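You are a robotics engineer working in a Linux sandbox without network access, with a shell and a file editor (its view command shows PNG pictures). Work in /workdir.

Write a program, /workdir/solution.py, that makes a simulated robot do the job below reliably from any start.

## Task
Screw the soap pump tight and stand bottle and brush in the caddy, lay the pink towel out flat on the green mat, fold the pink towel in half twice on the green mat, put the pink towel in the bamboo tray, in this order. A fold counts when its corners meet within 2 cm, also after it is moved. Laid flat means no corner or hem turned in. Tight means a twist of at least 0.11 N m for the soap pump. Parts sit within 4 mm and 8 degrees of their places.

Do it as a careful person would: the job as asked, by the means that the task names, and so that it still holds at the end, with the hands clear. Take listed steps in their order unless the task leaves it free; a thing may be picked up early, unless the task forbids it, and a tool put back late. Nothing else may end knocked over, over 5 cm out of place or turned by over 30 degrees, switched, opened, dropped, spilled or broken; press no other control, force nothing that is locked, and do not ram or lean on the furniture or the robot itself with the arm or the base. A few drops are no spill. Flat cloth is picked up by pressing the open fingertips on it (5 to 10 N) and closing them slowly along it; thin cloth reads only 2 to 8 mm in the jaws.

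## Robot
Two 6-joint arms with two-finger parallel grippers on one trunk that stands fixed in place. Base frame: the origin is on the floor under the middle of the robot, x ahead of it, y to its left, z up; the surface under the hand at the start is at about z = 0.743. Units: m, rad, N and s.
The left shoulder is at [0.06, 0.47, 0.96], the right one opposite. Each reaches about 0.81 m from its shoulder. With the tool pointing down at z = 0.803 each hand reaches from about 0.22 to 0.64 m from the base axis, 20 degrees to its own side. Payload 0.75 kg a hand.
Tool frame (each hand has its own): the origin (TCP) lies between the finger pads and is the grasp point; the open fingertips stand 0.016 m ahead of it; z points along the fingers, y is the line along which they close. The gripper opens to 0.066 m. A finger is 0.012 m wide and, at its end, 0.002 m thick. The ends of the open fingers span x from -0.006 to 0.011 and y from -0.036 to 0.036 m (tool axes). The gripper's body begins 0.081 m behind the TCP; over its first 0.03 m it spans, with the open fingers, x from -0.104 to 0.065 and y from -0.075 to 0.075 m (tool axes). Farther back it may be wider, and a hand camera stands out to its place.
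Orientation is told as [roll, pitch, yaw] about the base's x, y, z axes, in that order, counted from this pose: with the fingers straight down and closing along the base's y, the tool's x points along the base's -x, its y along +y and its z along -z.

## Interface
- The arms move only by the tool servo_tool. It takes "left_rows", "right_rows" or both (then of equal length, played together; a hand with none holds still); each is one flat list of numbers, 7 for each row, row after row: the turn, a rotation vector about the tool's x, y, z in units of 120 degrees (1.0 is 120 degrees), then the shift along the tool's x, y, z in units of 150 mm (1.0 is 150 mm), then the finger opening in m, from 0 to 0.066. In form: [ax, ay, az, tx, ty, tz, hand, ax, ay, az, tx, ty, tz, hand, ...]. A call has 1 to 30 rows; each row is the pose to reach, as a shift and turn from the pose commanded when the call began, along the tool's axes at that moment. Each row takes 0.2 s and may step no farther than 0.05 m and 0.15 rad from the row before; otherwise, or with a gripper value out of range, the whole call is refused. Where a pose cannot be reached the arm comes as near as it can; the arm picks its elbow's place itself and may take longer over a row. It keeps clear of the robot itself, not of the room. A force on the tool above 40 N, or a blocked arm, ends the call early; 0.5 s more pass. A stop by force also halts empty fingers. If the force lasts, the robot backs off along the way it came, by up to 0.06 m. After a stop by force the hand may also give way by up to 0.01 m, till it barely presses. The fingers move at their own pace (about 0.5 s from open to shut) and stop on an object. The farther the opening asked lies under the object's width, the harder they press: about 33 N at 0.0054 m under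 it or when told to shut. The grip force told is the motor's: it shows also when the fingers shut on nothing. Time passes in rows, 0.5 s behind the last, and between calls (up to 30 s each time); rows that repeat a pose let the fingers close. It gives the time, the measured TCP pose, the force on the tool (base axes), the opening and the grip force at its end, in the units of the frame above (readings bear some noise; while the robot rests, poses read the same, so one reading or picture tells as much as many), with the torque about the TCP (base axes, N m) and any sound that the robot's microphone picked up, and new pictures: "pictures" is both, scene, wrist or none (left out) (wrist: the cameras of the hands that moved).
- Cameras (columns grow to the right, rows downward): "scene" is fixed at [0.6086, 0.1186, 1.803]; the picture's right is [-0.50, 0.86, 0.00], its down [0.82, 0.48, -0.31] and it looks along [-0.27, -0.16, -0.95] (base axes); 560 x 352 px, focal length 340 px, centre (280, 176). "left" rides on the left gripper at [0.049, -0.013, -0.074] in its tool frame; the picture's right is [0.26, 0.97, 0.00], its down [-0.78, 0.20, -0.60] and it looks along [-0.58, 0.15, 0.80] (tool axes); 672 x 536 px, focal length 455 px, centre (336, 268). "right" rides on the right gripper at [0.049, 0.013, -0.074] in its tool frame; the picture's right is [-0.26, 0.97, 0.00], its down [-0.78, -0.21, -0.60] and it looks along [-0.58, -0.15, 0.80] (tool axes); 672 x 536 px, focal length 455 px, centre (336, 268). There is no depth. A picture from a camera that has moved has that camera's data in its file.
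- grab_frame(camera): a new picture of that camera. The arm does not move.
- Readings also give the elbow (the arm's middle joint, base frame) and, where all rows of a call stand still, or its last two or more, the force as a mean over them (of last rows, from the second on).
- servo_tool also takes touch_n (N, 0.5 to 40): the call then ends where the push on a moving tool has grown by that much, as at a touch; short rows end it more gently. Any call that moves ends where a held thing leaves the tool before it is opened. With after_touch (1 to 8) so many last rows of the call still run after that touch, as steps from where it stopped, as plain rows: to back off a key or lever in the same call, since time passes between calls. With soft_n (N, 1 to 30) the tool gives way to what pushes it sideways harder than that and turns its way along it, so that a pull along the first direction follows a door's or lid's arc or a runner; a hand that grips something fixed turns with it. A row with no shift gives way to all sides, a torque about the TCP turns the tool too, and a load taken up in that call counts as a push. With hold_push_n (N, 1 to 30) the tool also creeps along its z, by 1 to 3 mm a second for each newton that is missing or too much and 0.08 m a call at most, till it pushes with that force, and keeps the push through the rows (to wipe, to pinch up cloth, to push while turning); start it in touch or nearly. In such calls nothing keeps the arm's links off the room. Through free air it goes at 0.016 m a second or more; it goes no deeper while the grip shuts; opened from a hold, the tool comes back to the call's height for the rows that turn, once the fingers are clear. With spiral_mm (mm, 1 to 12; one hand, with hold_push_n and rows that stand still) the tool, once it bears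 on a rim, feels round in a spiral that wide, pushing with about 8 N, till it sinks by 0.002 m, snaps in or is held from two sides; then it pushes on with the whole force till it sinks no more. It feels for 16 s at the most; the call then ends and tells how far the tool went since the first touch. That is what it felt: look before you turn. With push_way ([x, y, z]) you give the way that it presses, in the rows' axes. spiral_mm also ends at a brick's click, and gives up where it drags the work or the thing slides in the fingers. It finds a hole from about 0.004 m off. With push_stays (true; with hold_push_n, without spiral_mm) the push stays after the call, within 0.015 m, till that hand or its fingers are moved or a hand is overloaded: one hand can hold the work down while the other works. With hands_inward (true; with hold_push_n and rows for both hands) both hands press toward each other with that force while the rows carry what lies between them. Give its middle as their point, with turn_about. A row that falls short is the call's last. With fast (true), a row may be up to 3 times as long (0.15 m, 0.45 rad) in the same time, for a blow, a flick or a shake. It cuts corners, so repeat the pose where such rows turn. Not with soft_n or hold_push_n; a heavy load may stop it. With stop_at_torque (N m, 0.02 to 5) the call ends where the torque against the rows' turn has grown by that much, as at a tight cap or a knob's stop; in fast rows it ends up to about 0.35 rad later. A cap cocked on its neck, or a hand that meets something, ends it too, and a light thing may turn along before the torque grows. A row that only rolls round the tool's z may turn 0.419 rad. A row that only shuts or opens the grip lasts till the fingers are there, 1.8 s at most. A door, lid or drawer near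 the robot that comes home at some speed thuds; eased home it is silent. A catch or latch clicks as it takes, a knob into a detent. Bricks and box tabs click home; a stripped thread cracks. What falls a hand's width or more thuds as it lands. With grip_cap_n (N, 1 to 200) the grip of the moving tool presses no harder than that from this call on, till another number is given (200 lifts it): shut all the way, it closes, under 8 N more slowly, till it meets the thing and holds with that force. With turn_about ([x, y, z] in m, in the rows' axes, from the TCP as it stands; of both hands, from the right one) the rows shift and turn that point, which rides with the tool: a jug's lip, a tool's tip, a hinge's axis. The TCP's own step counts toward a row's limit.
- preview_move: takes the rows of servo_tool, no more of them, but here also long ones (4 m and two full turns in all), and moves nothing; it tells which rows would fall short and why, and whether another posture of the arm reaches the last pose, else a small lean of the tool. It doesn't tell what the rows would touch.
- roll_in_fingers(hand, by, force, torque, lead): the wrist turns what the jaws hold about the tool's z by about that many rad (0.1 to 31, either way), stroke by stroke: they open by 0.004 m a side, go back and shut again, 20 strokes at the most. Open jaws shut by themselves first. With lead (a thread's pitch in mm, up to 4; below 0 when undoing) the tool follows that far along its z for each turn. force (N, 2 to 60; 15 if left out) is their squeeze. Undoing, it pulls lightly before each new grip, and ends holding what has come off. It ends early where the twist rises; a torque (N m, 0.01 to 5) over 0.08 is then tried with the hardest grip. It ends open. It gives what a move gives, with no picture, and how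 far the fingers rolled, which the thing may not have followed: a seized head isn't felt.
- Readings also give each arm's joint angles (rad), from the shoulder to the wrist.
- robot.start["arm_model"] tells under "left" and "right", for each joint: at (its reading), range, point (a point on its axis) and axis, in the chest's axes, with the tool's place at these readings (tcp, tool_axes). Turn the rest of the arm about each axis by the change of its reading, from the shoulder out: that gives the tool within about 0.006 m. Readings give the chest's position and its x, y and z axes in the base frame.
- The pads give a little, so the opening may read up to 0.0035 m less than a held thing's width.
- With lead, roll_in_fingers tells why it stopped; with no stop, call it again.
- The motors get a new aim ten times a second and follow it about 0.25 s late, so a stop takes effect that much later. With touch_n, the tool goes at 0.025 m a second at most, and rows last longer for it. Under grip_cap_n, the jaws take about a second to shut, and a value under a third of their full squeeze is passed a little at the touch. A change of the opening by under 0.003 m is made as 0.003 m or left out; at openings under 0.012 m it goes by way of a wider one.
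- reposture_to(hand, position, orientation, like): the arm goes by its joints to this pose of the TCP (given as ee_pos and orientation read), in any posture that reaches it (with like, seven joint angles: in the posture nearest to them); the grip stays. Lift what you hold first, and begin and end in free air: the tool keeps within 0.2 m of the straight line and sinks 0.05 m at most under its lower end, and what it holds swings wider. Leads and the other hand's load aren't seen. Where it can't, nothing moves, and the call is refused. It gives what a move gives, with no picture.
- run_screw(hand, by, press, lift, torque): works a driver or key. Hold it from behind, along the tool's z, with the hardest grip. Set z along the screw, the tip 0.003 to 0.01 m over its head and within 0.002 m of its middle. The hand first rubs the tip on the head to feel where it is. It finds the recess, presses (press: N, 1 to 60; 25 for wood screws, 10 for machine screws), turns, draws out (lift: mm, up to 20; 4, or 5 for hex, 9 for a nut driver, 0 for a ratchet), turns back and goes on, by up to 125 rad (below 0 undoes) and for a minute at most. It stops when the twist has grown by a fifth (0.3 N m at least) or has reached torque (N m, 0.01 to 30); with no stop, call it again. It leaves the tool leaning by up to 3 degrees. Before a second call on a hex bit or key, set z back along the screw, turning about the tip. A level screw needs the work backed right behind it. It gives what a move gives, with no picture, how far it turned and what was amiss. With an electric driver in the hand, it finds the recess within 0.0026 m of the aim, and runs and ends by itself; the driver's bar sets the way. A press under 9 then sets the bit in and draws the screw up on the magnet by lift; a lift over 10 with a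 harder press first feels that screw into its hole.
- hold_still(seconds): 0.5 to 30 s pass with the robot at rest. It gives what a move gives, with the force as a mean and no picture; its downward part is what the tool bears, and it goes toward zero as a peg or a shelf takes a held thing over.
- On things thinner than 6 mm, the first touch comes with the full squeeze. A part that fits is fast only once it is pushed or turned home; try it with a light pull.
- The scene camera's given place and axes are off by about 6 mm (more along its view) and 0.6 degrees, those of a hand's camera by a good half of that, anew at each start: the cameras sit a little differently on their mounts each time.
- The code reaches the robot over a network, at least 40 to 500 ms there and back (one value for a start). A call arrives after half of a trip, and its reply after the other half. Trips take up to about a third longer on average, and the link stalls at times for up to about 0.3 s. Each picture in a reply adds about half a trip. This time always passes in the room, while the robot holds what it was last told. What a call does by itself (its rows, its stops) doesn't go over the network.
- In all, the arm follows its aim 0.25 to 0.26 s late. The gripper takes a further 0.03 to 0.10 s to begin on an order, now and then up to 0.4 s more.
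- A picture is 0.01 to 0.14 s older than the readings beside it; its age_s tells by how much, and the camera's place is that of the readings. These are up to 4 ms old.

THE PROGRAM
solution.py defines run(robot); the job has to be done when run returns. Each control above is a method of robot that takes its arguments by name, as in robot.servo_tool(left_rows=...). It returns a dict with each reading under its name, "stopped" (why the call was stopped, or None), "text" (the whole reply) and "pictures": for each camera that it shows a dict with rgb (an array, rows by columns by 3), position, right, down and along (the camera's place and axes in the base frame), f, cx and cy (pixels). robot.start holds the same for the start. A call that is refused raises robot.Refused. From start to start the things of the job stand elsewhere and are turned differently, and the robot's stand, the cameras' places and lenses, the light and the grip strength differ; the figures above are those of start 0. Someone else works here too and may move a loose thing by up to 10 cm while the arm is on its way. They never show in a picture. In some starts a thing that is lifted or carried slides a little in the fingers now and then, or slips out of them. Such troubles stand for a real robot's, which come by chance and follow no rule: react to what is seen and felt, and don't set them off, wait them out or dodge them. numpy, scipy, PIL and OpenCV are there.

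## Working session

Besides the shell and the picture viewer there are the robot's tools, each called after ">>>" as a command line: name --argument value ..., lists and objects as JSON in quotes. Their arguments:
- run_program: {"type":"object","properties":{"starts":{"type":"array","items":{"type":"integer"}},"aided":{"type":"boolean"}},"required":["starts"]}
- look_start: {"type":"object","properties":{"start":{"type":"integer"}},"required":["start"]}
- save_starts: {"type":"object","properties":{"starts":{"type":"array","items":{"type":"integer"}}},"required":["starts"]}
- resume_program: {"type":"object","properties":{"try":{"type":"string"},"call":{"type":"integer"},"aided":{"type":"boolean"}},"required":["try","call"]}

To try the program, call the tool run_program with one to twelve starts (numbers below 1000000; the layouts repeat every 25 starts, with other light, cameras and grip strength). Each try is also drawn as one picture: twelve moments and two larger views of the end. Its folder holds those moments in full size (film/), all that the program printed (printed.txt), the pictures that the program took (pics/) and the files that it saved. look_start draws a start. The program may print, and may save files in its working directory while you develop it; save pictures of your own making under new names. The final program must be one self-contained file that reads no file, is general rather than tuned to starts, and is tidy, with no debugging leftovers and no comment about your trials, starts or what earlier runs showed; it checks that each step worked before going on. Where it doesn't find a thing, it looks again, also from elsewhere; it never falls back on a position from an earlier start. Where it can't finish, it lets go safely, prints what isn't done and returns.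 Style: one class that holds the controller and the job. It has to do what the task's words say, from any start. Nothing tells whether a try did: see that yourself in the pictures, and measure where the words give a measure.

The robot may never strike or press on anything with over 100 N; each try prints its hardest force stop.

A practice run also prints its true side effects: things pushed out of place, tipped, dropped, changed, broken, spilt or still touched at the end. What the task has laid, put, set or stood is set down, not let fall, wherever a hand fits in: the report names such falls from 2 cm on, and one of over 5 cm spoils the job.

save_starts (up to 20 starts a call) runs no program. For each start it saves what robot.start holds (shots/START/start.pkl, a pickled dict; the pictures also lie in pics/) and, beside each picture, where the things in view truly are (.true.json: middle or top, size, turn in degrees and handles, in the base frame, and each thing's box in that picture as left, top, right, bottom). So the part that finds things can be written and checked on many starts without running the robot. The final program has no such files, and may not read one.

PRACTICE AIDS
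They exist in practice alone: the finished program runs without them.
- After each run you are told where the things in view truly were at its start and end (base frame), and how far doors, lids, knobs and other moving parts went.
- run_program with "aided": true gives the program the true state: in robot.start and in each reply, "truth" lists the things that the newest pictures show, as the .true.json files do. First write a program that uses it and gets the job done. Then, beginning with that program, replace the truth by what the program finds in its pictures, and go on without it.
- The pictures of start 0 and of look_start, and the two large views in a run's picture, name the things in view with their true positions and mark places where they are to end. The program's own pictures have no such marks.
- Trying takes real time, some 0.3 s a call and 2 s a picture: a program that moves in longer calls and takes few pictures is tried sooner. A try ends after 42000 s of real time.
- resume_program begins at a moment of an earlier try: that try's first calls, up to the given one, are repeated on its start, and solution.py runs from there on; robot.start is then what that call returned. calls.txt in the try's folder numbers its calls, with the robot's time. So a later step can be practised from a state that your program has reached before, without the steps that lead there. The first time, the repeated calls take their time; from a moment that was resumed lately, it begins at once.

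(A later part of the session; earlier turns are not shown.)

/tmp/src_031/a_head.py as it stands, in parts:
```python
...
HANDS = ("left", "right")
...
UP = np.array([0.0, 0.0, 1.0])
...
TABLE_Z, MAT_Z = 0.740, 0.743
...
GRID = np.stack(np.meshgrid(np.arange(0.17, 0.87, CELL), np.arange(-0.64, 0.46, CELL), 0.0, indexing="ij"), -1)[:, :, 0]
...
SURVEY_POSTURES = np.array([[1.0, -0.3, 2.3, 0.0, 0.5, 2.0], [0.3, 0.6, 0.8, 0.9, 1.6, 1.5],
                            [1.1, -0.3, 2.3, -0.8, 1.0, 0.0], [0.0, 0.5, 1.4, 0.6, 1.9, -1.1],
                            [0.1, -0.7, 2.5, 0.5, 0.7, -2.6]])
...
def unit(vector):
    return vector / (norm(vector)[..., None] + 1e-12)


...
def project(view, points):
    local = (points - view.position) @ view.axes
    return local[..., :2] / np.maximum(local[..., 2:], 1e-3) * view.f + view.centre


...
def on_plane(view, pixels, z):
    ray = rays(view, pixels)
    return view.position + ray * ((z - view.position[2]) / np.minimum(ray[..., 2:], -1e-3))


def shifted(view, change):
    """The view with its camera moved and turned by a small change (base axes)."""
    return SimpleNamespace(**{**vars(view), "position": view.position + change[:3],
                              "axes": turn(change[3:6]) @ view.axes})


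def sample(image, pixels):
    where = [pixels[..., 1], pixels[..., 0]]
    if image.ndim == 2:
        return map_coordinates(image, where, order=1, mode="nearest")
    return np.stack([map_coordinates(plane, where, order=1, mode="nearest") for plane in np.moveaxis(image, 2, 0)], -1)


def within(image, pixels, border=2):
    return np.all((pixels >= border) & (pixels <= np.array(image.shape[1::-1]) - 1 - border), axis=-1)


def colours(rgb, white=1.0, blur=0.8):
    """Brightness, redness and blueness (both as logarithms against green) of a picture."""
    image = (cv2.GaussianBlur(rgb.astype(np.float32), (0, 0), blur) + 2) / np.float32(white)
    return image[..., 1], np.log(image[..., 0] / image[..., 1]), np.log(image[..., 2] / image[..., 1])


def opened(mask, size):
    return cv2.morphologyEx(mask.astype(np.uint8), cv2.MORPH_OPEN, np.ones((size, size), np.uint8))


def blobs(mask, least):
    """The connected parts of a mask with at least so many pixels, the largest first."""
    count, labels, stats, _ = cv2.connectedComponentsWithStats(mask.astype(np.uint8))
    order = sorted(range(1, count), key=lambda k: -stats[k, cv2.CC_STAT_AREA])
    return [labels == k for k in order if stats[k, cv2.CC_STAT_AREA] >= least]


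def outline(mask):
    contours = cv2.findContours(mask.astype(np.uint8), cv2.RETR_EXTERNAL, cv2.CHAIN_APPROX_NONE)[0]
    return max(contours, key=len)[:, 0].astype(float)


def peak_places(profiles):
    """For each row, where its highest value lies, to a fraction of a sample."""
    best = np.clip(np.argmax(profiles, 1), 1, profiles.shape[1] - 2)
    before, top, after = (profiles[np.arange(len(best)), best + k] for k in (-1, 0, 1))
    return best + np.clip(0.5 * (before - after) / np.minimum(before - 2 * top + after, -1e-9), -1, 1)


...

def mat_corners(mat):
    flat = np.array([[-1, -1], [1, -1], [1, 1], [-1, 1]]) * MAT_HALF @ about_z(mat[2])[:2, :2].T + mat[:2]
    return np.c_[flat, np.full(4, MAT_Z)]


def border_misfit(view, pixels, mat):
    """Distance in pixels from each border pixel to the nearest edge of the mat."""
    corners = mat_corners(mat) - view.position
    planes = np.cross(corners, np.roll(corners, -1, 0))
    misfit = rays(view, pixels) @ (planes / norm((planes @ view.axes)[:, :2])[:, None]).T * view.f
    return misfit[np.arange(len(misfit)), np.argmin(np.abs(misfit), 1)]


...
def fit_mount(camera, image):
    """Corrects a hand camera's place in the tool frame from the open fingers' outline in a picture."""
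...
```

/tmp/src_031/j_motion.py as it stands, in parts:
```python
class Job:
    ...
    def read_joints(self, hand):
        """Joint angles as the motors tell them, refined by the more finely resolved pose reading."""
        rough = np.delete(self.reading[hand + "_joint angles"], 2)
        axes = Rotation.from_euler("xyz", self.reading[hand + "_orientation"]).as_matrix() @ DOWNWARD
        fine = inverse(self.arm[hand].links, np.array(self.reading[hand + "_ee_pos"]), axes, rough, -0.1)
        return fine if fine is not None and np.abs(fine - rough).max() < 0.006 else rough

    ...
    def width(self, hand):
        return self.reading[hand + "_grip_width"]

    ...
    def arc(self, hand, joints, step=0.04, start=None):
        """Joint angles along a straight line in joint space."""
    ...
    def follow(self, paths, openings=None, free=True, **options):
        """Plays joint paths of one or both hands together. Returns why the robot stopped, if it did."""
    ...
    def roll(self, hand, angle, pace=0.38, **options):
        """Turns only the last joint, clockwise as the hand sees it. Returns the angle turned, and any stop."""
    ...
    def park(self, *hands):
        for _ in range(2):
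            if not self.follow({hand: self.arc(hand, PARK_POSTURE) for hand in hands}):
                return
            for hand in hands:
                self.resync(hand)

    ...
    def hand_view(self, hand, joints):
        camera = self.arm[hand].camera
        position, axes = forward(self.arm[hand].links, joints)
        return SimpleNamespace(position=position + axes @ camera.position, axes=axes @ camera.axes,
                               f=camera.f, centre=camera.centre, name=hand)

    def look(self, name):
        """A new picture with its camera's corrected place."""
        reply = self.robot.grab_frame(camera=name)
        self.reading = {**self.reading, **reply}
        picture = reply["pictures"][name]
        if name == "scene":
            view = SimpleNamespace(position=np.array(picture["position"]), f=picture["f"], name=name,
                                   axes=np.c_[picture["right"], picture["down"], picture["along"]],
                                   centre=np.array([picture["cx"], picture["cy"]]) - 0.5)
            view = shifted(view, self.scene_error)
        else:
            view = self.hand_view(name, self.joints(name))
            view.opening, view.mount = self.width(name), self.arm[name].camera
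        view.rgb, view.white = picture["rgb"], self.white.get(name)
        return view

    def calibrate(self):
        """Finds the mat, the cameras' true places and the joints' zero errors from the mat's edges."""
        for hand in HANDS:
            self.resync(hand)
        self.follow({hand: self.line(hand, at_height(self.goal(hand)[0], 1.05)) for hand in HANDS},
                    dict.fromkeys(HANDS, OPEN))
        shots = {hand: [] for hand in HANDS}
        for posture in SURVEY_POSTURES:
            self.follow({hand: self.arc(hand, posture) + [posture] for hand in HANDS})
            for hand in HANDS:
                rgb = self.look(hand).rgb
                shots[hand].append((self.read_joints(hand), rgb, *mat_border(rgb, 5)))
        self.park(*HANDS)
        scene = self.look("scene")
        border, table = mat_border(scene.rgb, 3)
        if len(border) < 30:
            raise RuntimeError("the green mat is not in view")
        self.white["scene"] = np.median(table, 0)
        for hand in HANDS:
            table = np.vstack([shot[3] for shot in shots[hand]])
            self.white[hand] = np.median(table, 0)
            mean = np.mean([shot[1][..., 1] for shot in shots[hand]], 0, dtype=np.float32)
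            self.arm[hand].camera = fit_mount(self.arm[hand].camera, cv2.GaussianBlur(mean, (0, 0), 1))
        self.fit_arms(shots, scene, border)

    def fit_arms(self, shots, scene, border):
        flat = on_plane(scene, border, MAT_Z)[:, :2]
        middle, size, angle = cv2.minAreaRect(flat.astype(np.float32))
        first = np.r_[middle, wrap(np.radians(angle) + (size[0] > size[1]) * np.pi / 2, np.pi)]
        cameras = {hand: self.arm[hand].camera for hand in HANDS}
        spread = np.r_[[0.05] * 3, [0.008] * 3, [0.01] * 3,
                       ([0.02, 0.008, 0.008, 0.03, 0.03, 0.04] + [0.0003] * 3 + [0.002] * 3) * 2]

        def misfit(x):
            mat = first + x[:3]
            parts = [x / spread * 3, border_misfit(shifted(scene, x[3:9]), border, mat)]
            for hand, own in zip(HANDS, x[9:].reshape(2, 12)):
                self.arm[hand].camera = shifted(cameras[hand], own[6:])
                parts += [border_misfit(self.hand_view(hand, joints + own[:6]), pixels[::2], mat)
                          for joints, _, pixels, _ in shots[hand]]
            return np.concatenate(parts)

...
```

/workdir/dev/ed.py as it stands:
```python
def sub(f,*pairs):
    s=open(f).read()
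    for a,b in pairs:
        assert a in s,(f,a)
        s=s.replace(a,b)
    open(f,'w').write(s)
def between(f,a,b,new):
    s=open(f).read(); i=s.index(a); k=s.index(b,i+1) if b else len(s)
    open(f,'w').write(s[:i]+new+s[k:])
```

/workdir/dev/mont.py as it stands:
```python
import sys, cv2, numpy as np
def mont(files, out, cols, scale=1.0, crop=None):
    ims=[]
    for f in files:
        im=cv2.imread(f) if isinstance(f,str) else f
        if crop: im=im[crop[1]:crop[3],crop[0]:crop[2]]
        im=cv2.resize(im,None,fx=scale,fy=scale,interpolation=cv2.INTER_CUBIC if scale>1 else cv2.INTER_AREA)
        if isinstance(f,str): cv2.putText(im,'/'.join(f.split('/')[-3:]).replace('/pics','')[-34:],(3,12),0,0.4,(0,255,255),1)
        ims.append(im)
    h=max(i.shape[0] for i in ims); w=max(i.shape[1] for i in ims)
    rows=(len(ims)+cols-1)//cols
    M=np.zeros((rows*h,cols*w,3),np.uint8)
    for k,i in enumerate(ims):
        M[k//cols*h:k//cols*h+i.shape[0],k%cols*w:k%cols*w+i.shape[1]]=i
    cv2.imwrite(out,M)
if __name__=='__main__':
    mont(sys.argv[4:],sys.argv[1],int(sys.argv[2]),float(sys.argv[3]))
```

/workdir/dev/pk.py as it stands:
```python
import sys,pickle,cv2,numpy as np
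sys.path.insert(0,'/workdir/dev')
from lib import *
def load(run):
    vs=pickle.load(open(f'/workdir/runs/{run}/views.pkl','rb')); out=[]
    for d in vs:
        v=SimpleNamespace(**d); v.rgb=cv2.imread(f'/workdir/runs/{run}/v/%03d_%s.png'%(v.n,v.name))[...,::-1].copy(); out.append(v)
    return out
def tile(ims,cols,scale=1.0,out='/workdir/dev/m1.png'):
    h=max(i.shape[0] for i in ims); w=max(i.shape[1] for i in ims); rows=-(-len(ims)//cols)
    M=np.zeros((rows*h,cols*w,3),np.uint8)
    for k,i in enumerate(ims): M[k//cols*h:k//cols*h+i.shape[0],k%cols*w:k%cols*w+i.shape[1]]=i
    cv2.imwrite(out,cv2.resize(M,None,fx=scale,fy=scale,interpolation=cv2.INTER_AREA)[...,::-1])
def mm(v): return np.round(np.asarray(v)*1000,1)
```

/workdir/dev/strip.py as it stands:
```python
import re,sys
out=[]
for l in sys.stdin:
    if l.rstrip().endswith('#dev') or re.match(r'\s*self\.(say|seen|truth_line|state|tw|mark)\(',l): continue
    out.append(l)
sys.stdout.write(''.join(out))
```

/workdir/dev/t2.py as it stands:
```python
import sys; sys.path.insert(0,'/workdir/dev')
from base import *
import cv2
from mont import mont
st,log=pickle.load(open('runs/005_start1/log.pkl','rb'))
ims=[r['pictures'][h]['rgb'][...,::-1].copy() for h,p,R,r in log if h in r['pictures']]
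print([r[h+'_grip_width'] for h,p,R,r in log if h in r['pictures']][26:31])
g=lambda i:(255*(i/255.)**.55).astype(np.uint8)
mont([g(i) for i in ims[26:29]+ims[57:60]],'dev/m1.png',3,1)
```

```bash
cd /workdir; ls shots | wc -l; ls shots/700 shots/700/pics; cat shots/700/pics/*scene.true.json | head -c 1500; echo; cat runs/031_start624/pics/055_left.json; cat dev/mock.py; cat /tmp/t2.py
```

```text
125
shots/700:
pics
start.pkl

shots/700/pics:
000_left.json
000_left.png
000_left.true.json
000_right.json
000_right.png
000_right.true.json
000_scene.json
000_scene.png
000_scene.true.json
{"time_s": 0.0, "things": [{"name": "stone caddy", "centre": [0.323, 0.336, 0.757], "size": [0.068, 0.136, 0.034], "yaw": -95.0, "tilt": 0, "foot_top_z": [0.74, 0.774], "box": [353, 207, 403, 256]}, {"name": "soap bottle", "centre": [0.48, 0.389, 0.794], "size": [0.05, 0.05, 0.108], "yaw": 145.0, "tilt": 0, "foot_top_z": [0.74, 0.848], "box": [349, 278, 373, 302]}, {"name": "nail brush", "centre": [0.439, 0.316, 0.773], "size": [0.038, 0.038, 0.066], "yaw": -94.0, "tilt": 0, "foot_top_z": [0.74, 0.806], "box": [340, 253, 355, 267]}, {"name": "soap pump", "centre": [0.336, 0.429, 0.753], "size": [0.032, 0.043, 0.043], "yaw": 58.0, "tilt": 103, "foot_top_z": [0.728, 0.779], "box": [393, 246, 409, 266]}, {"name": "pink towel", "centre": [0.608, -0.288, 0.766], "corners": [[0.541, -0.378, 0.748], [0.693, -0.379, 0.755], [0.59, -0.146, 0.743], [0.558, -0.174, 0.75]], "top_z": 0.813, "own_corners": [[0.627, -0.371, 0.743], [0.671, -0.278, 0.743], [0.59, -0.146, 0.743], [0.65, -0.344, 0.805]], "lies_open": 0.2, "box": [101, 134, 188, 198]}, {"name": "green mat", "top": [0.38, -0.005, 0.743], "size": [0.52, 0.37], "yaw": -90.0}, {"name": "towel tray", "top": [0.37, -0.395, 0.746], "size": [0.196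, 0.276], "yaw": -90.0}, {"name": "bamboo tray", "centre": [0.37, -0.395, 0.751], "size": [0.21, 0.29, 0.022], "yaw": -90.0, "tilt": 0, "foot_top_z": [0.74, 0.762], "box": [114, 32, 212, 145]}]}
{"position": [0.3946, 0.4134, 1.0267], "right": [-0.0977, 0.9907, -0.0949], "down": [0.9319, 0.1245, 0.3408], "along": [0.3494, -0.0551, -0.9353], "f": 455.1, "cx": 336.0, "cy": 268.0, "age_s": 0.033}"""kinematic dry run: perfect arms, no pictures"""
import sys,pickle; sys.path.insert(0,'/workdir/dev')
import lib; from lib import *
np.set_printoptions(precision=3,suppress=True,linewidth=170)
lib.mm=mm=lambda v: np.round(np.asarray(v)*1000,1)
class Mock(Job):
    depth=.036
    def __init__(s,mat=(.38,-.005,0)):
        super().__init__(SimpleNamespace(start=pickle.load(open('/workdir/shots/0/start.pkl','rb')))); s.mat=np.array(mat); s.t=0; s.variant=0; s.loud=True
        for h in HANDS: s.arm[h].goal=PARK_POSTURE.copy(); s.arm[h].sure=True
        s.trail={h:[] for h in HANDS}
    def say(s,*a):
        if s.loud: print('[%.1f]'%s.t,*a)
    def tw(s): return {'own_corners':[s.on_mat(x,y-.02) for x in(-.14,.14) for y in (-.215,.215)]}
    def state(s,n): pass
    def mark(s,n): pass
    def joints(s,h): return s.arm[h].goal
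    def pose(s,h): p,R=s.goal(h); return p+.005*UP,R
    def read_joints(s,h): return s.arm[h].goal
    def width(s,h): return max(s.arm[h].opening,.003)
    def play(s,tracks,**o): s.t+=.2*len(next(iter(tracks.values())))+.7
    def follow(s,paths,openings=None,free=True,**o):
        n=max(map(len,paths.values())); s.t+=.2*n+.7
        for h,p in paths.items():
            p=np.array([s.arm[h].goal]+list(p)); s.trail[h]+=list(p); s.arm[h].goal=p[-1]
            if openings and h in openings: s.arm[h].opening=float(np.ravel(openings[h])[-1])
            P,R=s.goal(h); s.say(h,len(p)-1,'tip',mm(P+R@FINGERTIP),'lean %.0f'%np.degrees(np.arccos(-R[2,2])),'q',p[-1],'maxstep %.2f'%np.abs(np.diff(p,axis=0)).max())
    def look(s,name):
        s.t+=.4
        v=s.hand_view(name,s.joints(name)) if name!='scene' else SimpleNamespace(name=name)
        v.n=0; return v
import sys,json,glob,time,traceback; sys.path.insert(0,'/workdir/dev')
from mock import *
lib.fit_outline=lambda v,s,p,*a,**k:(p,1)
class M2(Mock):
    def notice(s,v,sh,track=0):
        if sh is PUMP and s.things[PUMP.name][1][2,2]>.9: s.things[PUMP.name]=(at_height(s.things[PUMP.name][0],MAT_Z),about_z(heading(s.things[PUMP.name][1][:,0])))
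        return True
    def seen(s,*a): pass
    def truth_line(s,*a): pass
    def pose(s,h): return s.goal(h)
    def width(s,h): return (.049 if h=='right' else s.w) if s.arm[h].opening==0 else s.arm[h].opening
    def close_on(s,sh,*a): s.w=sh.width; s.o.append('%s %d/%d'%(sh.name[-4:],np.degrees(np.arccos(-a[1][2,2])),np.degrees(s.spin('left')))); return super().close_on(sh,*a)
    def drawn(s,*a): return False
    def resync(s,h): pass
    def recover(s): pass
    def trouble(s,e): raise e
    def roll(s,h,a,*p,**o):
        s.arm[h].command=s.arm[h].goal.copy(); s.n+=1
        if s.n>3: return .1,'tight'
        s.arm[h].goal=s.arm[h].goal+np.r_[np.zeros(5),a*s.arm[h].links.sense[5]]; return a,None
    def twist(s): return .3*(s.n>3)
    def roll_room(s,h): s.arm[h].command=s.arm[h].goal.copy(); return super().roll_room(h)
for st in range(25):
    T={t['name']:t for t in json.load(open(glob.glob(f'/workdir/shots/{st}/pics/*scene*.true.json')[0]))['things']}
    if any(n not in T for n in('soap pump','soap bottle','nail brush','stone caddy')): continue
    j=M2((*T['green mat']['top'][:2],0)); j.loud=st==int(sys.argv[1]); t0=time.time(); j.reading={'right_contact_force':0}; j.o=[]; j.n=0
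    P=lambda n:at_height(T[n]['centre'],.74)
    R=about_z(np.radians(T['soap pump']['yaw']-49))@about_y(1.79)@about_z(1.32)
    j.things={'caddy':(P('stone caddy'),about_z(np.radians(T['stone caddy']['yaw']+90))),'soap bottle':(P('soap bottle'),np.eye(3)),'brush':(P('nail brush'),np.eye(3)),'soap pump':(at_height(np.array(T['soap pump']['centre'])-R@[.0055,0,.0215],.7595),R)}
    try:
        j.fill_caddy()
        print(st,'ok t=%.0f cpu %.1f'%(j.t,time.time()-t0),j.o,'maxstep %.2f'%np.abs(np.diff(j.trail['left'],axis=0)).max())
    except Failure as e:
        print(st,'FAIL',e,[f.name for f in traceback.extract_tb(e.__traceback__)],j.o)
```

```bash
cd /workdir; cat > /tmp/sh.py <<'E'
import sys,glob,json,os; sys.path.insert(0,'/workdir/dev')
from pk import *
def shots():
    for s in sorted(int(x) for x in os.listdir('/workdir/shots')):
        st=pickle.load(open(f'/workdir/shots/{s}/start.pkl','rb')); T={}
        for p in glob.glob(f'/workdir/shots/{s}/pics/*.true.json'): T.update({t['name']:t for t in json.load(open(p))['things']})
        V={n:SimpleNamespace(name=n,rgb=p['rgb'],f=p['f'],position=np.array(p['position']),axes=np.c_[p['right'],p['down'],p['along']],centre=np.array([p['cx'],p['cy']])-.5) for n,p in st['pictures'].items()}
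        yield s,st,V,T
E
cat > /tmp/w2.py <<'E'
from sh import *
def table_colour(views):
    seen=[]
    for view in views:
        pixels=project(view,GRID[::5,::5]+TABLE_Z*UP)
        seen.append(sample(view.rgb.astype(np.float32),pixels[within(view.rgb,pixels)]))
    seen=np.vstack(seen)
    return np.median(seen[seen[:,1]>=np.percentile(seen[:,1],85)],0)+2
R=[]
for s,st,V,T in shots():
    m=np.array(T['green mat']['top'])
    for n,v in V.items():
        w=table_colour([v]); P=m+np.stack(np.meshgrid(np.linspace(-.14,.14,30),np.linspace(-.2,.2,30),0),-1).reshape(-1,3); px=project(v,P); px=px[within(v.rgb,px)]
        b,r,bl=[sample(c,px) for c in colours(v.rgb,w,1.)]; k=(r<-.06)&(b<.75)
        if k.sum()<20: print(s,n,'few'); continue
        R.append([s,n=='scene',*w,np.log(w[0]/w[1]),np.log(w[2]/w[1]),*np.percentile(b[k],[10,50,90]),*np.percentile(r[k],[10,50,90]),*np.percentile(bl[k],[10,50,90])])
R=np.array(R); np.set_printoptions(precision=2,suppress=True,linewidth=200)
print('   start scene   white rgb       wr    wb    bright(10,50,90)  red(...)   blue(...)')
for sc in (1,0):
    print(np.percentile(R[R[:,1]==sc],[0,2,10,50,90,98,100],axis=0)[:,2:])
print(R[np.argsort(R[:,5]-R[:,6])[-8:]]); print(R[np.argsort(R[:,5]-R[:,6])[:6]]);print(R[np.argsort(R[:,3])[:6]]);print(R[np.argsort(R[:,3])[-6:]])
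E
cd /tmp; python3 w2.py
```

```text
4 left few
19 left few
752 left few
754 left few
779 left few
   start scene   white rgb       wr    wb    bright(10,50,90)  red(...)   blue(...)
[[138.07 143.13 130.06  -0.13  -0.19   0.32   0.37   0.41  -0.3   -0.28  -0.26  -0.19  -0.17  -0.15]
 [146.56 157.98 144.17  -0.09  -0.13   0.33   0.37   0.43  -0.3   -0.28  -0.26  -0.18  -0.16  -0.15]
 [161.65 165.68 155.45  -0.06  -0.1    0.34   0.4    0.44  -0.3   -0.27  -0.24  -0.17  -0.15  -0.13]
 [179.95 180.59 171.55  -0.01  -0.05   0.37   0.43   0.47  -0.28  -0.26  -0.23  -0.16  -0.14  -0.12]
 [203.88 208.44 199.8    0.04  -0.     0.41   0.46   0.49  -0.27  -0.25  -0.2   -0.14  -0.12  -0.09]
 [215.93 218.77 219.68   0.09   0.02   0.42   0.48   0.51  -0.26  -0.24  -0.17  -0.13  -0.11  -0.08]
 [254.89 254.12 247.78   0.16   0.06   0.44   0.52   0.55  -0.25  -0.23  -0.15  -0.12  -0.11  -0.06]]
[[128.91 136.25 123.77  -0.13  -0.15   0.26   0.32   0.4   -0.31  -0.28  -0.25  -0.2   -0.19  -0.18]
 [144.26 145.54 137.16  -0.09  -0.12   0.34   0.4    0.43  -0.3   -0.27  -0.24  -0.18  -0.16  -0.14]
 [154.11 158.41 146.15  -0.05  -0.1    0.36   0.41   0.45  -0.29  -0.26  -0.24  -0.17  -0.14  -0.13]
 [176.96 178.25 169.19  -0.01  -0.06   0.39   0.45   0.49  -0.28  -0.25  -0.22  -0.15  -0.13  -0.11]
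 [203.21 204.58 196.2    0.02  -0.01   0.43   0.49   0.53  -0.26  -0.24  -0.21  -0.13  -0.11  -0.09]
 [219.17 221.63 214.62   0.05   0.01   0.46   0.52   0.57  -0.25  -0.23  -0.2   -0.12  -0.1   -0.09]
 [257.   257.   257.     0.09   0.02   0.57   0.64   0.72  -0.23  -0.21  -0.19  -0.12  -0.09  -0.08]]
[[752.     1.   174.59 160.45 144.11   0.08  -0.11   0.35   0.44   0.47  -0.27  -0.25  -0.22  -0.15  -0.13  -0.11]
 [787.     0.   171.78 163.07 141.69   0.05  -0.14   0.39   0.43   0.46  -0.27  -0.24  -0.22  -0.12  -0.11  -0.1 ]
 [787.     1.   181.63 170.1  149.51   0.07  -0.13   0.38   0.44   0.48  -0.26  -0.23  -0.16  -0.14  -0.11  -0.07]
 [787.     0.   151.8  143.57 123.77   0.06  -0.15   0.41   0.46   0.52  -0.29  -0.25  -0.22  -0.16  -0.09  -0.08]
 [796.     0.   191.19 175.59 154.99   0.09  -0.12   0.41   0.46   0.49  -0.25  -0.23  -0.21  -0.15  -0.13  -0.12]
 [783.     1.   194.6  177.6  155.75   0.09  -0.13   0.35   0.41   0.45  -0.26  -0.24  -0.22  -0.16  -0.14  -0.12]
 [769.     1.   205.   180.   155.19   0.13  -0.15   0.39   0.43   0.47  -0.26  -0.24  -0.23  -0.17  -0.16  -0.15]
 [634.     1.   198.35 169.32 139.72   0.16  -0.19   0.34   0.41   0.47  -0.25  -0.23  -0.2   -0.18  -0.14  -0.12]]
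[[746.     1.   148.3  168.92 175.12  -0.13   0.04   0.39   0.45   0.48  -0.29  -0.27  -0.21  -0.14  -0.12  -0.09]
 [762.     0.   162.18 185.   188.56  -0.13   0.02   0.38   0.47   0.51  -0.3   -0.26  -0.24  -0.12  -0.11  -0.1 ]
 [772.     1.   173.53 189.25 200.95  -0.09   0.06   0.42   0.52   0.55  -0.3   -0.28  -0.24  -0.12  -0.11  -0.08]
 [736.     1.   174.37 190.47 199.85  -0.09   0.05   0.36   0.44   0.48  -0.3   -0.28  -0.25  -0.14  -0.13  -0.11]
 [ 23.     0.   150.93 166.84 170.05  -0.1    0.02   0.34   0.43   0.47  -0.28  -0.25  -0.23  -0.13  -0.12  -0.11]
 [753.     0.   144.44 159.38 158.11  -0.1   -0.01   0.36   0.43   0.46  -0.28  -0.25  -0.23  -0.14  -0.13  -0.11]]
[[797.     0.   128.91 136.25 133.18  -0.06  -0.02   0.34   0.42   0.46  -0.3   -0.27  -0.24  -0.14  -0.12  -0.1 ]
 [770.     0.   129.46 138.35 137.58  -0.07  -0.01   0.33   0.38   0.43  -0.31  -0.28  -0.25  -0.15  -0.14  -0.12]
 [789.     0.   144.84 141.4  131.51   0.02  -0.07   0.44   0.5    0.55  -0.28  -0.25  -0.22  -0.12  -0.11  -0.09]
 [747.     1.   140.09 143.13 130.06  -0.02  -0.1    0.37   0.44   0.47  -0.28  -0.26  -0.21  -0.14  -0.13  -0.1 ]
 [787.     0.   151.8  143.57 123.77   0.06  -0.15   0.41   0.46   0.52  -0.29  -0.25  -0.22  -0.16  -0.09  -0.08]
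 [773.     0.   141.45 144.37 137.39  -0.02  -0.05   0.38   0.43   0.45  -0.27  -0.25  -0.23  -0.15  -0.13  -0.12]]
[[ 11.     0.   229.31 228.23 219.03   0.    -0.04   0.4    0.44   0.48  -0.27  -0.26  -0.24  -0.15  -0.14  -0.12]
 [737.     0.   218.92 228.6  225.71  -0.04  -0.01   0.4    0.46   0.51  -0.29  -0.26  -0.24  -0.15  -0.12  -0.11]
 [703.     0.   214.   229.55 222.07  -0.07  -0.03   0.36   0.46   0.52  -0.29  -0.26  -0.23  -0.15  -0.13  -0.12]
 [740.     1.   245.94 242.   224.53   0.02  -0.07   0.4    0.44   0.49  -0.26  -0.24  -0.22  -0.14  -0.12  -0.11]
 [713.     1.   254.89 254.12 247.78   0.    -0.03   0.37   0.44   0.51  -0.26  -0.24  -0.18  -0.16  -0.15  -0.1 ]
 [760.     0.   257.   257.   257.     0.     0.     0.57   0.64   0.72  -0.23  -0.21  -0.19  -0.2   -0.19  -0.18]]
```

```bash
cd /workdir; cat > /tmp/w3.py <<'E'
from sh import *
ims=[]
for s,st,V,T in shots():
    if s in (760,713,740,797):
        for n in ('scene','left','right'):
            im=V[n].rgb.copy(); cv2.putText(im,f'{s} {n}',(5,25),0,.8,(255,255,0),2); ims.append(im)
tile(ims,3,.62)
E
cd /tmp; python3 w3.py; grep -n "green_mask\|mat_border\|\.white" /workdir/dev/src/*.py /workdir/dev/devbase.py
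```

```text
/workdir/dev/src/a_head.py:239:def green_mask(rgb):
/workdir/dev/src/a_head.py:244:def mat_border(rgb, reach):
/workdir/dev/src/a_head.py:249:    for part in blobs(green_mask(rgb), 1500):
/workdir/dev/src/b_things.py:246:    bright, red, blue = colours(view.rgb, view.white, 0.7)
/workdir/dev/src/b_things.py:271:    bright, red, blue = colours(view.rgb, view.white)
/workdir/dev/src/c_cloth.py:16:    bright, red, blue = colours(view.rgb, view.white)
/workdir/dev/src/c_cloth.py:27:        bright = colours(view.rgb, view.white)[0]
/workdir/dev/src/c_cloth.py:28:        clear = ((green_mask(view.rgb) > 0) | (bright > 0.5)) & ~finger_mask(view)
/workdir/dev/src/j_motion.py:8:        self.white = {}
/workdir/dev/src/j_motion.py:278:        view.rgb, view.white = picture["rgb"], self.white.get(name)
/workdir/dev/src/j_motion.py:292:                shots[hand].append((self.read_joints(hand), rgb, *mat_border(rgb, 5)))
/workdir/dev/src/j_motion.py:295:        border, table = mat_border(scene.rgb, 3)
/workdir/dev/src/j_motion.py:298:        self.white["scene"] = np.median(table, 0)
/workdir/dev/src/j_motion.py:301:            self.white[hand] = np.median(table, 0)
/workdir/dev/devbase.py:30:        d['pose']={h:self.pose(h) for h in HANDS}; d['white']=self.white.get(name); d['mat']=self.mat; d['width']={h:self.width(h) for h in HANDS}
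/workdir/dev/devbase.py:54:            c=pickle.load(open(f,'rb')); self.mat,self.scene_error,self.white=c[:3]
/workdir/dev/devbase.py:60:            pickle.dump((self.mat,self.scene_error,self.white,{h:(self.arm[h].offset,self.arm[h].camera) for h in HANDS}),open('cal_'+self.key+'.pkl','wb'))
```

View /workdir/dev/m1.png

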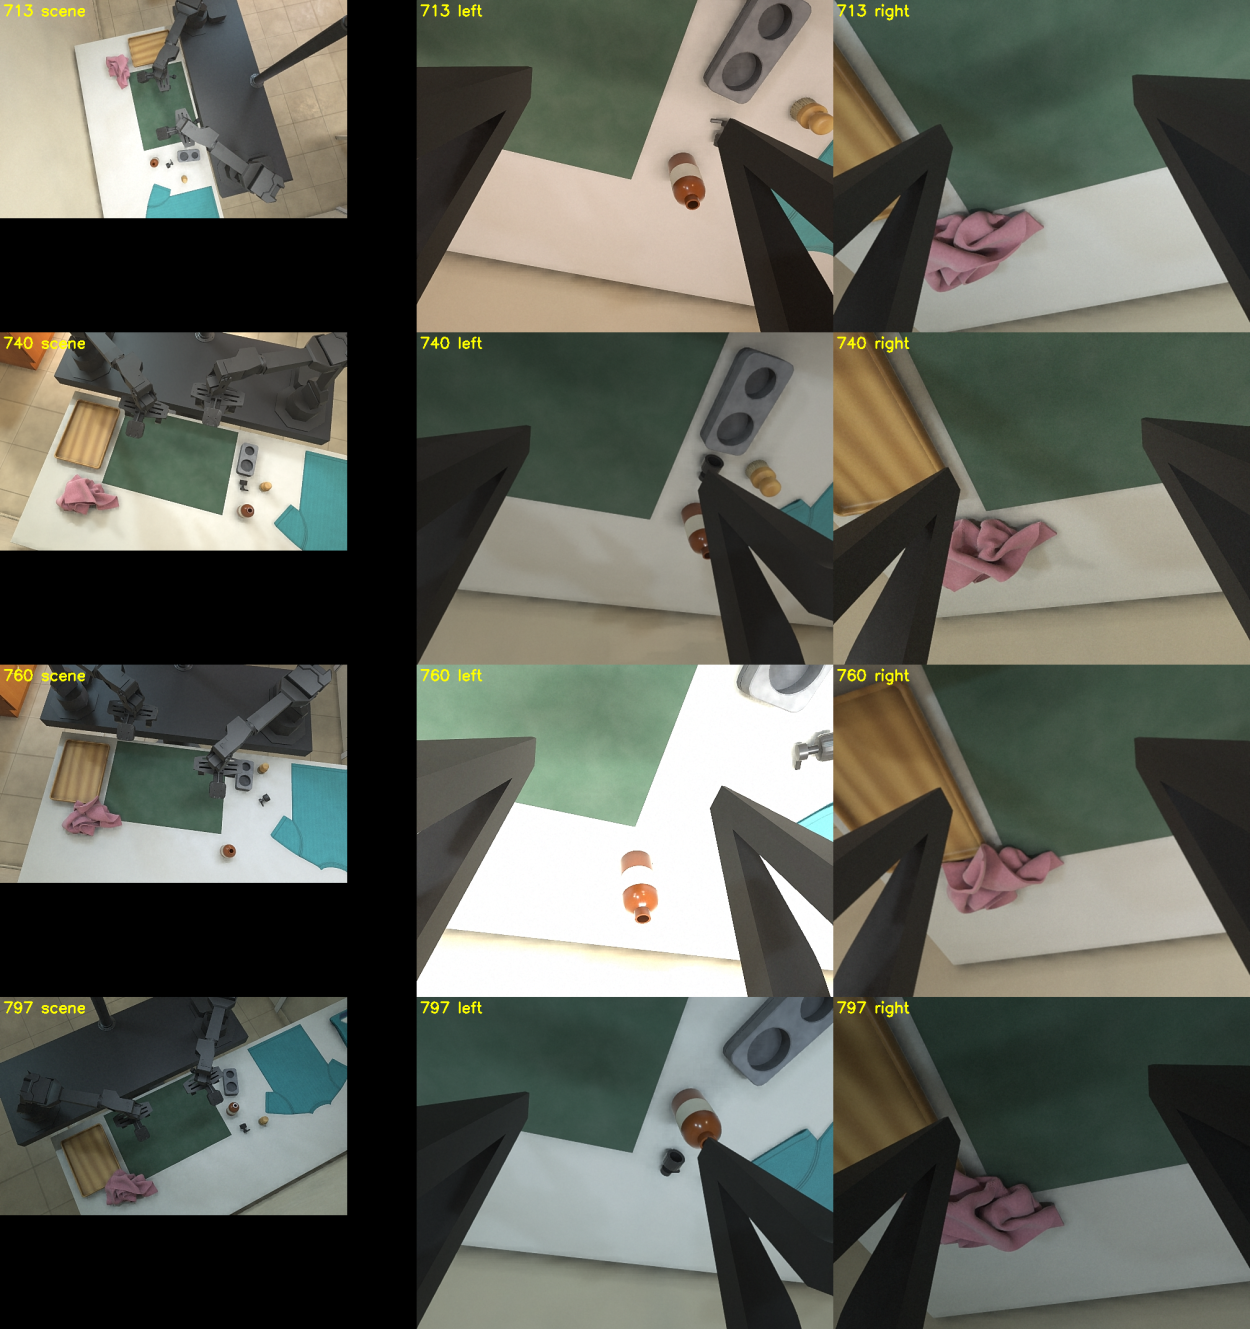

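```bash
cd /workdir/dev; cat > /tmp/ed3.py <<'E'
import sys; sys.path.insert(0,'/workdir/dev')
from ed import *
between('src/a_head.py','def green_mask(rgb):','def mat_corners(mat):','''def table_colour(views):
    """Roughly how the bare table looks to a camera: it is the brightest large thing where the table is."""
    seen = []
    for view in views:
        pixels = project(view, GRID[::5, ::5] + TABLE_Z * UP)
        seen.append(sample(view.rgb.astype(np.float32), pixels[within(view.rgb, pixels)]))
    seen = np.vstack(seen)
    return np.median(seen[seen[:, 1] >= np.percentile(seen[:, 1], 80)], 0)


def green_mask(rgb, white):
    bright, red, blue = colours(rgb, white, 1.0)
    return opened((red + blue < -0.22) & (red < -0.08) & (red > -0.52) & (blue < 0) & (bright > 0.16), 5)


def mat_border(rgb, white, reach):
    """Pixels on the border between the green mat and the table, and the table's colour there."""
    image = cv2.GaussianBlur(rgb.astype(np.float32), (0, 0), 1.0) + 2
    steps = np.linspace(-reach, reach, 21)
    pixels, table = [np.zeros((0, 2))], [np.zeros((0, 3))]
    for part in blobs(green_mask(rgb, white), 1500):
        border = gaussian_filter1d(outline(part), 3, axis=0, mode="wrap")
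        normal = unit(np.roll(border, -3, 0) - np.roll(border, 3, 0))[::5, ::-1] * [-1, 1]
        lines = border[::5, None] + normal[:, None] * steps[:, None]
        seen = sample(image, lines)
        inner, outer = seen[:, :3, 0].mean(1), seen[:, -4:].mean(1)
        good = within(rgb, lines).all(1) & (outer[:, 0] > 1.6 * inner) & (np.ptp(np.log(outer / white), axis=1) < 0.2)
        place = (peak_places(np.gradient(seen[..., 0], axis=1)) - 10) * reach / 10
        pixels.append((border[::5] + normal * place[:, None])[good])
        table.append(outer[good])
    return np.vstack(pixels), np.vstack(table)


''')
sub('src/c_cloth.py',('green_mask(view.rgb)','green_mask(view.rgb, view.white)'))
between('src/j_motion.py','        shots = {hand: [] for hand in HANDS}\n','    def fit_arms(','''        views = {hand: [] for hand in HANDS}
        for posture in SURVEY_POSTURES:
            self.follow({hand: self.arc(hand, posture) + [posture] for hand in HANDS})
            for hand in HANDS:
                views[hand].append(self.look(hand))
        self.park(*HANDS)
        views["scene"] = [self.look("scene")]
        for name, own in views.items():
            white = table_colour(own)
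            for view in own:
                view.border, view.table = mat_border(view.rgb, white, 3 if name == "scene" else 5)
            table = np.vstack([view.table for view in own])
            if len(table) < 30:
                raise RuntimeError(f"the {name} camera does not see the green mat")
            self.white[name] = np.median(table, 0)
        for hand in HANDS:
            mean = np.mean([view.rgb[..., 1] for view in views[hand]], 0, dtype=np.float32)
            self.arm[hand].camera = fit_mount(self.arm[hand].camera, cv2.GaussianBlur(mean, (0, 0), 1))
        self.fit_arms(views, views["scene"][0])

''')
sub('src/j_motion.py',
('''    def fit_arms(self, shots, scene, border):
        flat = on_plane(scene, border, MAT_Z)[:, :2]''','''    def fit_arms(self, views, scene):
        flat = on_plane(scene, scene.border, MAT_Z)[:, :2]'''),
('border_misfit(shifted(scene, x[3:9]), border, mat)','border_misfit(shifted(scene, x[3:9]), scene.border, mat)'),
('''                parts += [border_misfit(self.hand_view(hand, joints + own[:6]), pixels[::2], mat)
                          for joints, _, pixels, _ in shots[hand]]''','''                parts += [border_misfit(self.hand_view(hand, view.joints + own[:6]), view.border[::2], mat)
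                          for view in views[hand]]'''),
('view.opening, view.mount = self.width(name), self.arm[name].camera','view.joints, view.opening, view.mount = self.read_joints(name), self.width(name), self.arm[name].camera'))
E
python3 /tmp/ed3.py; cat ed.py; git diff --no-index --stat /tmp/src_031 src; sed -n 20,70p devbase.py; ./build.sh
```

```text
def sub(f,*pairs):
    s=open(f).read()
    for a,b in pairs:
        assert a in s,(f,a)
        s=s.replace(a,b)
    open(f,'w').write(s)
def between(f,a,b,new):
    s=open(f).read(); i=s.index(a); k=s.index(b,i+1) if b else len(s)
    open(f,'w').write(s[:i]+new+s[k:])
    def say(self,*a):
        with open('log.txt','a') as f: print('[%5.1f]'%self.reading['time_s'],*a,file=f)
        if a and str(a[0]).isupper() and a[0]!='TOWEL': print('[%5.1f r%4.0f]'%(self.reading['time_s'],time.time()-self.t0),*a,flush=True)
    def truth(self,name,cam='scene'):
        if cam: self.look(cam)
        return self.truths.get(name)
    def look(self,name):
        v=super().look(name)
        for t in self.reading.get('truth',[]): self.truths[t['name']]=t
        d={k:w for k,w in vars(v).items() if k!='rgb'}; d['t']=self.reading['time_s']; d['truth']=self.reading.get('truth'); d['n']=len(self.views)
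        d['pose']={h:self.pose(h) for h in HANDS}; d['white']=self.white.get(name); d['mat']=self.mat; d['width']={h:self.width(h) for h in HANDS}
        os.makedirs('v',exist_ok=True); cv2.imwrite('v/%03d_%s.png'%(d['n'],name),v.rgb[...,::-1]); self.views.append(d); v.n=d['n']
        pickle.dump(self.views,open('views.pkl','wb')); return v
    def follow(self,paths,openings=None,free=True,**o):
        if time.time()-self.t0>self.cap: raise TimeUp()
        before={h:self.read_joints(h) for h in paths}
        s=super().follow(paths,openings,free,**o)
        for h in paths:
            a=self.arm[h]
            if not s and not o and free: self.lags.append((h,before[h],self.read_joints(h),a.command.copy(),a.way.copy(),np.array(paths[h][-2] if len(paths[h])>1 else before[h])-paths[h][-1]))
            if self.verbose or s: self.say(h,len(paths[h]),'at',mm(self.pose(h)[0]),'err',mm(self.pose(h)[0]-forward(a.links,paths[h][-1])[0]),'F',self.reading[h+'_contact_force'],'w',mm(self.width(h)),(s or '')[:200])
        return s
    def state(self,name):
        pickle.dump({k:v for k,v in vars(self).items() if k not in('variant','robot','reading','t0','views','lags','resumed')},open(name+'.pkl','wb')); self.say('state',name,'time',self.reading['time_s'])
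    def restore(self,path): vars(self).update(pickle.load(open('/workdir/runs/'+path+'.pkl','rb')))
    def adopt(self,path,sync=HANDS):
        self.restore(path)
        for h in HANDS:
            a=self.arm[h]; q=self.read_joints(h); a.goal=self.joints(h); a.command=q-sag_and_friction(a.links,q)[0]; a.way=np.zeros(6); a.bias*=0
            a.opening=self.width(h) if self.width(h)>.02 else 0.
            if h in sync: self.resync(h)
    def quick(self):
        f='/workdir/dev/cal/'+self.key+'.pkl'
        if os.path.exists(f):
            c=pickle.load(open(f,'rb')); self.mat,self.scene_error,self.white=c[:3]
            for h in HANDS:
                self.resync(h); self.arm[h].offset,self.arm[h].camera=c[3][h]; self.arm[h].goal=self.arm[h].goal+self.arm[h].offset
            self.follow({h:self.line(h,at_height(self.goal(h)[0],1.05)) for h in HANDS}); self.park(*HANDS)
        else:
            self.calibrate()
            pickle.dump((self.mat,self.scene_error,self.white,{h:(self.arm[h].offset,self.arm[h].camera) for h in HANDS}),open('cal_'+self.key+'.pkl','wb'))
        self.say('mat',self.mat)
    def tw(self):
        t=self.truth('pink towel')
        if t: self.say('TOWEL',np.int32(mm(t['own_corners'])).tolist(),t['lies_open'],t['top_z'],'tips',[np.int32(mm(self.pose(h)[0]+self.pose(h)[1]@FINGERTIP)).tolist() for h in HANDS],[float(mm(self.width(h))) for h in HANDS])
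        return t
    def mark(self,name):
        t=self.truth('pink towel')
        if t: self.say('@'+name,[np.round(mm(t['own_corners']),1).tolist(),{h:mm(self.pose(h)[0]+self.pose(h)[1]@FINGERTIP).tolist() for h in HANDS},{h:float(mm(self.width(h))) for h in HANDS}])
    def true_pose(self,shape):
        t=self.truths.get({'brush':'nail brush','caddy':'stone caddy',FILLED.name:'stone caddy','tray':'bamboo tray',DISPENSER.name:'soap bottle'}.get(shape.name,shape.name))
built Fri Jan 1 17:49:16 UTC 2027bash: git: command not found
```

```bash
cd /workdir; ls; ls dev dev/src; wc -l solution.py dev/src/*; cat dev/build.sh; cat /tmp/sh.py; ls /tmp/*.py
```

```text
__pycache__
dev
pics
runs
shots
solution.py
start0
dev:
__pycache__
base.py
build.sh
cal
cal_poses.pkl
calib.py
cs
design.py
devbase.py
ed.py
exp
final.py
final_031.py
fing.py
gen_cal.py
kin.py
lib.py
m1.png
m2.png
mock.py
mont.py
old_towel.py
old_towel5.py
old_towel6.py
pk.py
src
strip.py
t1.py
t2.py
t3.py
t4.py
t5.py

dev/src:
a_head.py
b_things.py
c_cloth.py
j_motion.py
m_things.py
p_towel.py
z_run.py
  2106 solution.py
   322 dev/src/a_head.py
   279 dev/src/b_things.py
   179 dev/src/c_cloth.py
   338 dev/src/j_motion.py
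   471 dev/src/m_things.py
   548 dev/src/p_towel.py
     4 dev/src/z_run.py
  4247 total
#!/bin/bash
# build.sh [experiment]  -> solution.py
cd /workdir/dev
for f in /workdir/runs/*/cal_*.pkl; do [ -f "$f" ] && cp -n "$f" cal/$(basename $f | sed 's/^cal_//'); done
cat src/[a-y]_*.py > lib.py
cat lib.py src/z_run.py | python3 strip.py > final.py
if [ -n "$1" ]; then cat lib.py devbase.py exp/$1.py > ../solution.py; else cp final.py ../solution.py; fi
python3 -m py_compile final.py ../solution.py && echo built $1 $(date)
import sys,glob,json,os; sys.path.insert(0,'/workdir/dev')
from pk import *
def shots():
    for s in sorted(int(x) for x in os.listdir('/workdir/shots')):
        st=pickle.load(open(f'/workdir/shots/{s}/start.pkl','rb')); T={}
        for p in glob.glob(f'/workdir/shots/{s}/pics/*.true.json'): T.update({t['name']:t for t in json.load(open(p))['things']})
        V={n:SimpleNamespace(name=n,rgb=p['rgb'],f=p['f'],position=np.array(p['position']),axes=np.c_[p['right'],p['down'],p['along']],centre=np.array([p['cx'],p['cy']])-.5) for n,p in st['pictures'].items()}
        yield s,st,V,T
/tmp/a.py
/tmp/b.py
/tmp/c.py
/tmp/e.py
/tmp/e1.py
/tmp/e2.py
/tmp/e3.py
/tmp/e4.py
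/tmp/ed1.py
/tmp/ed2.py
/tmp/ed3.py
/tmp/f.py
/tmp/f1.py
/tmp/f2.py
/tmp/f3.py
/tmp/f4.py
/tmp/fd.py
/tmp/fl.py
/tmp/ft.py
/tmp/g.py
/tmp/g1.py
/tmp/g2.py
/tmp/h.py
/tmp/h1.py
/tmp/h2.py
/tmp/h3.py
/tmp/hl.py
/tmp/k1.py
/tmp/k2.py
/tmp/k3.py
/tmp/k4.py
/tmp/k5.py
/tmp/lint.py
/tmp/n1.py
/tmp/n2.py
/tmp/new_c.py
/tmp/p1.py
/tmp/p2.py
/tmp/p3.py
/tmp/p4.py
/tmp/q1.py
/tmp/q2.py
/tmp/q3.py
/tmp/r1.py
/tmp/r2.py
/tmp/rel.py
/tmp/rel2.py
/tmp/rel3.py
/tmp/s.py
/tmp/sh.py
/tmp/t.py
/tmp/t2.py
/tmp/t3.py
/tmp/t4.py
/tmp/t5.py
/tmp/tr.py
/tmp/tr2.py
/tmp/u1.py
/tmp/u2.py
/tmp/v.py
/tmp/w1.py
/tmp/w2.py
/tmp/w3.py
```

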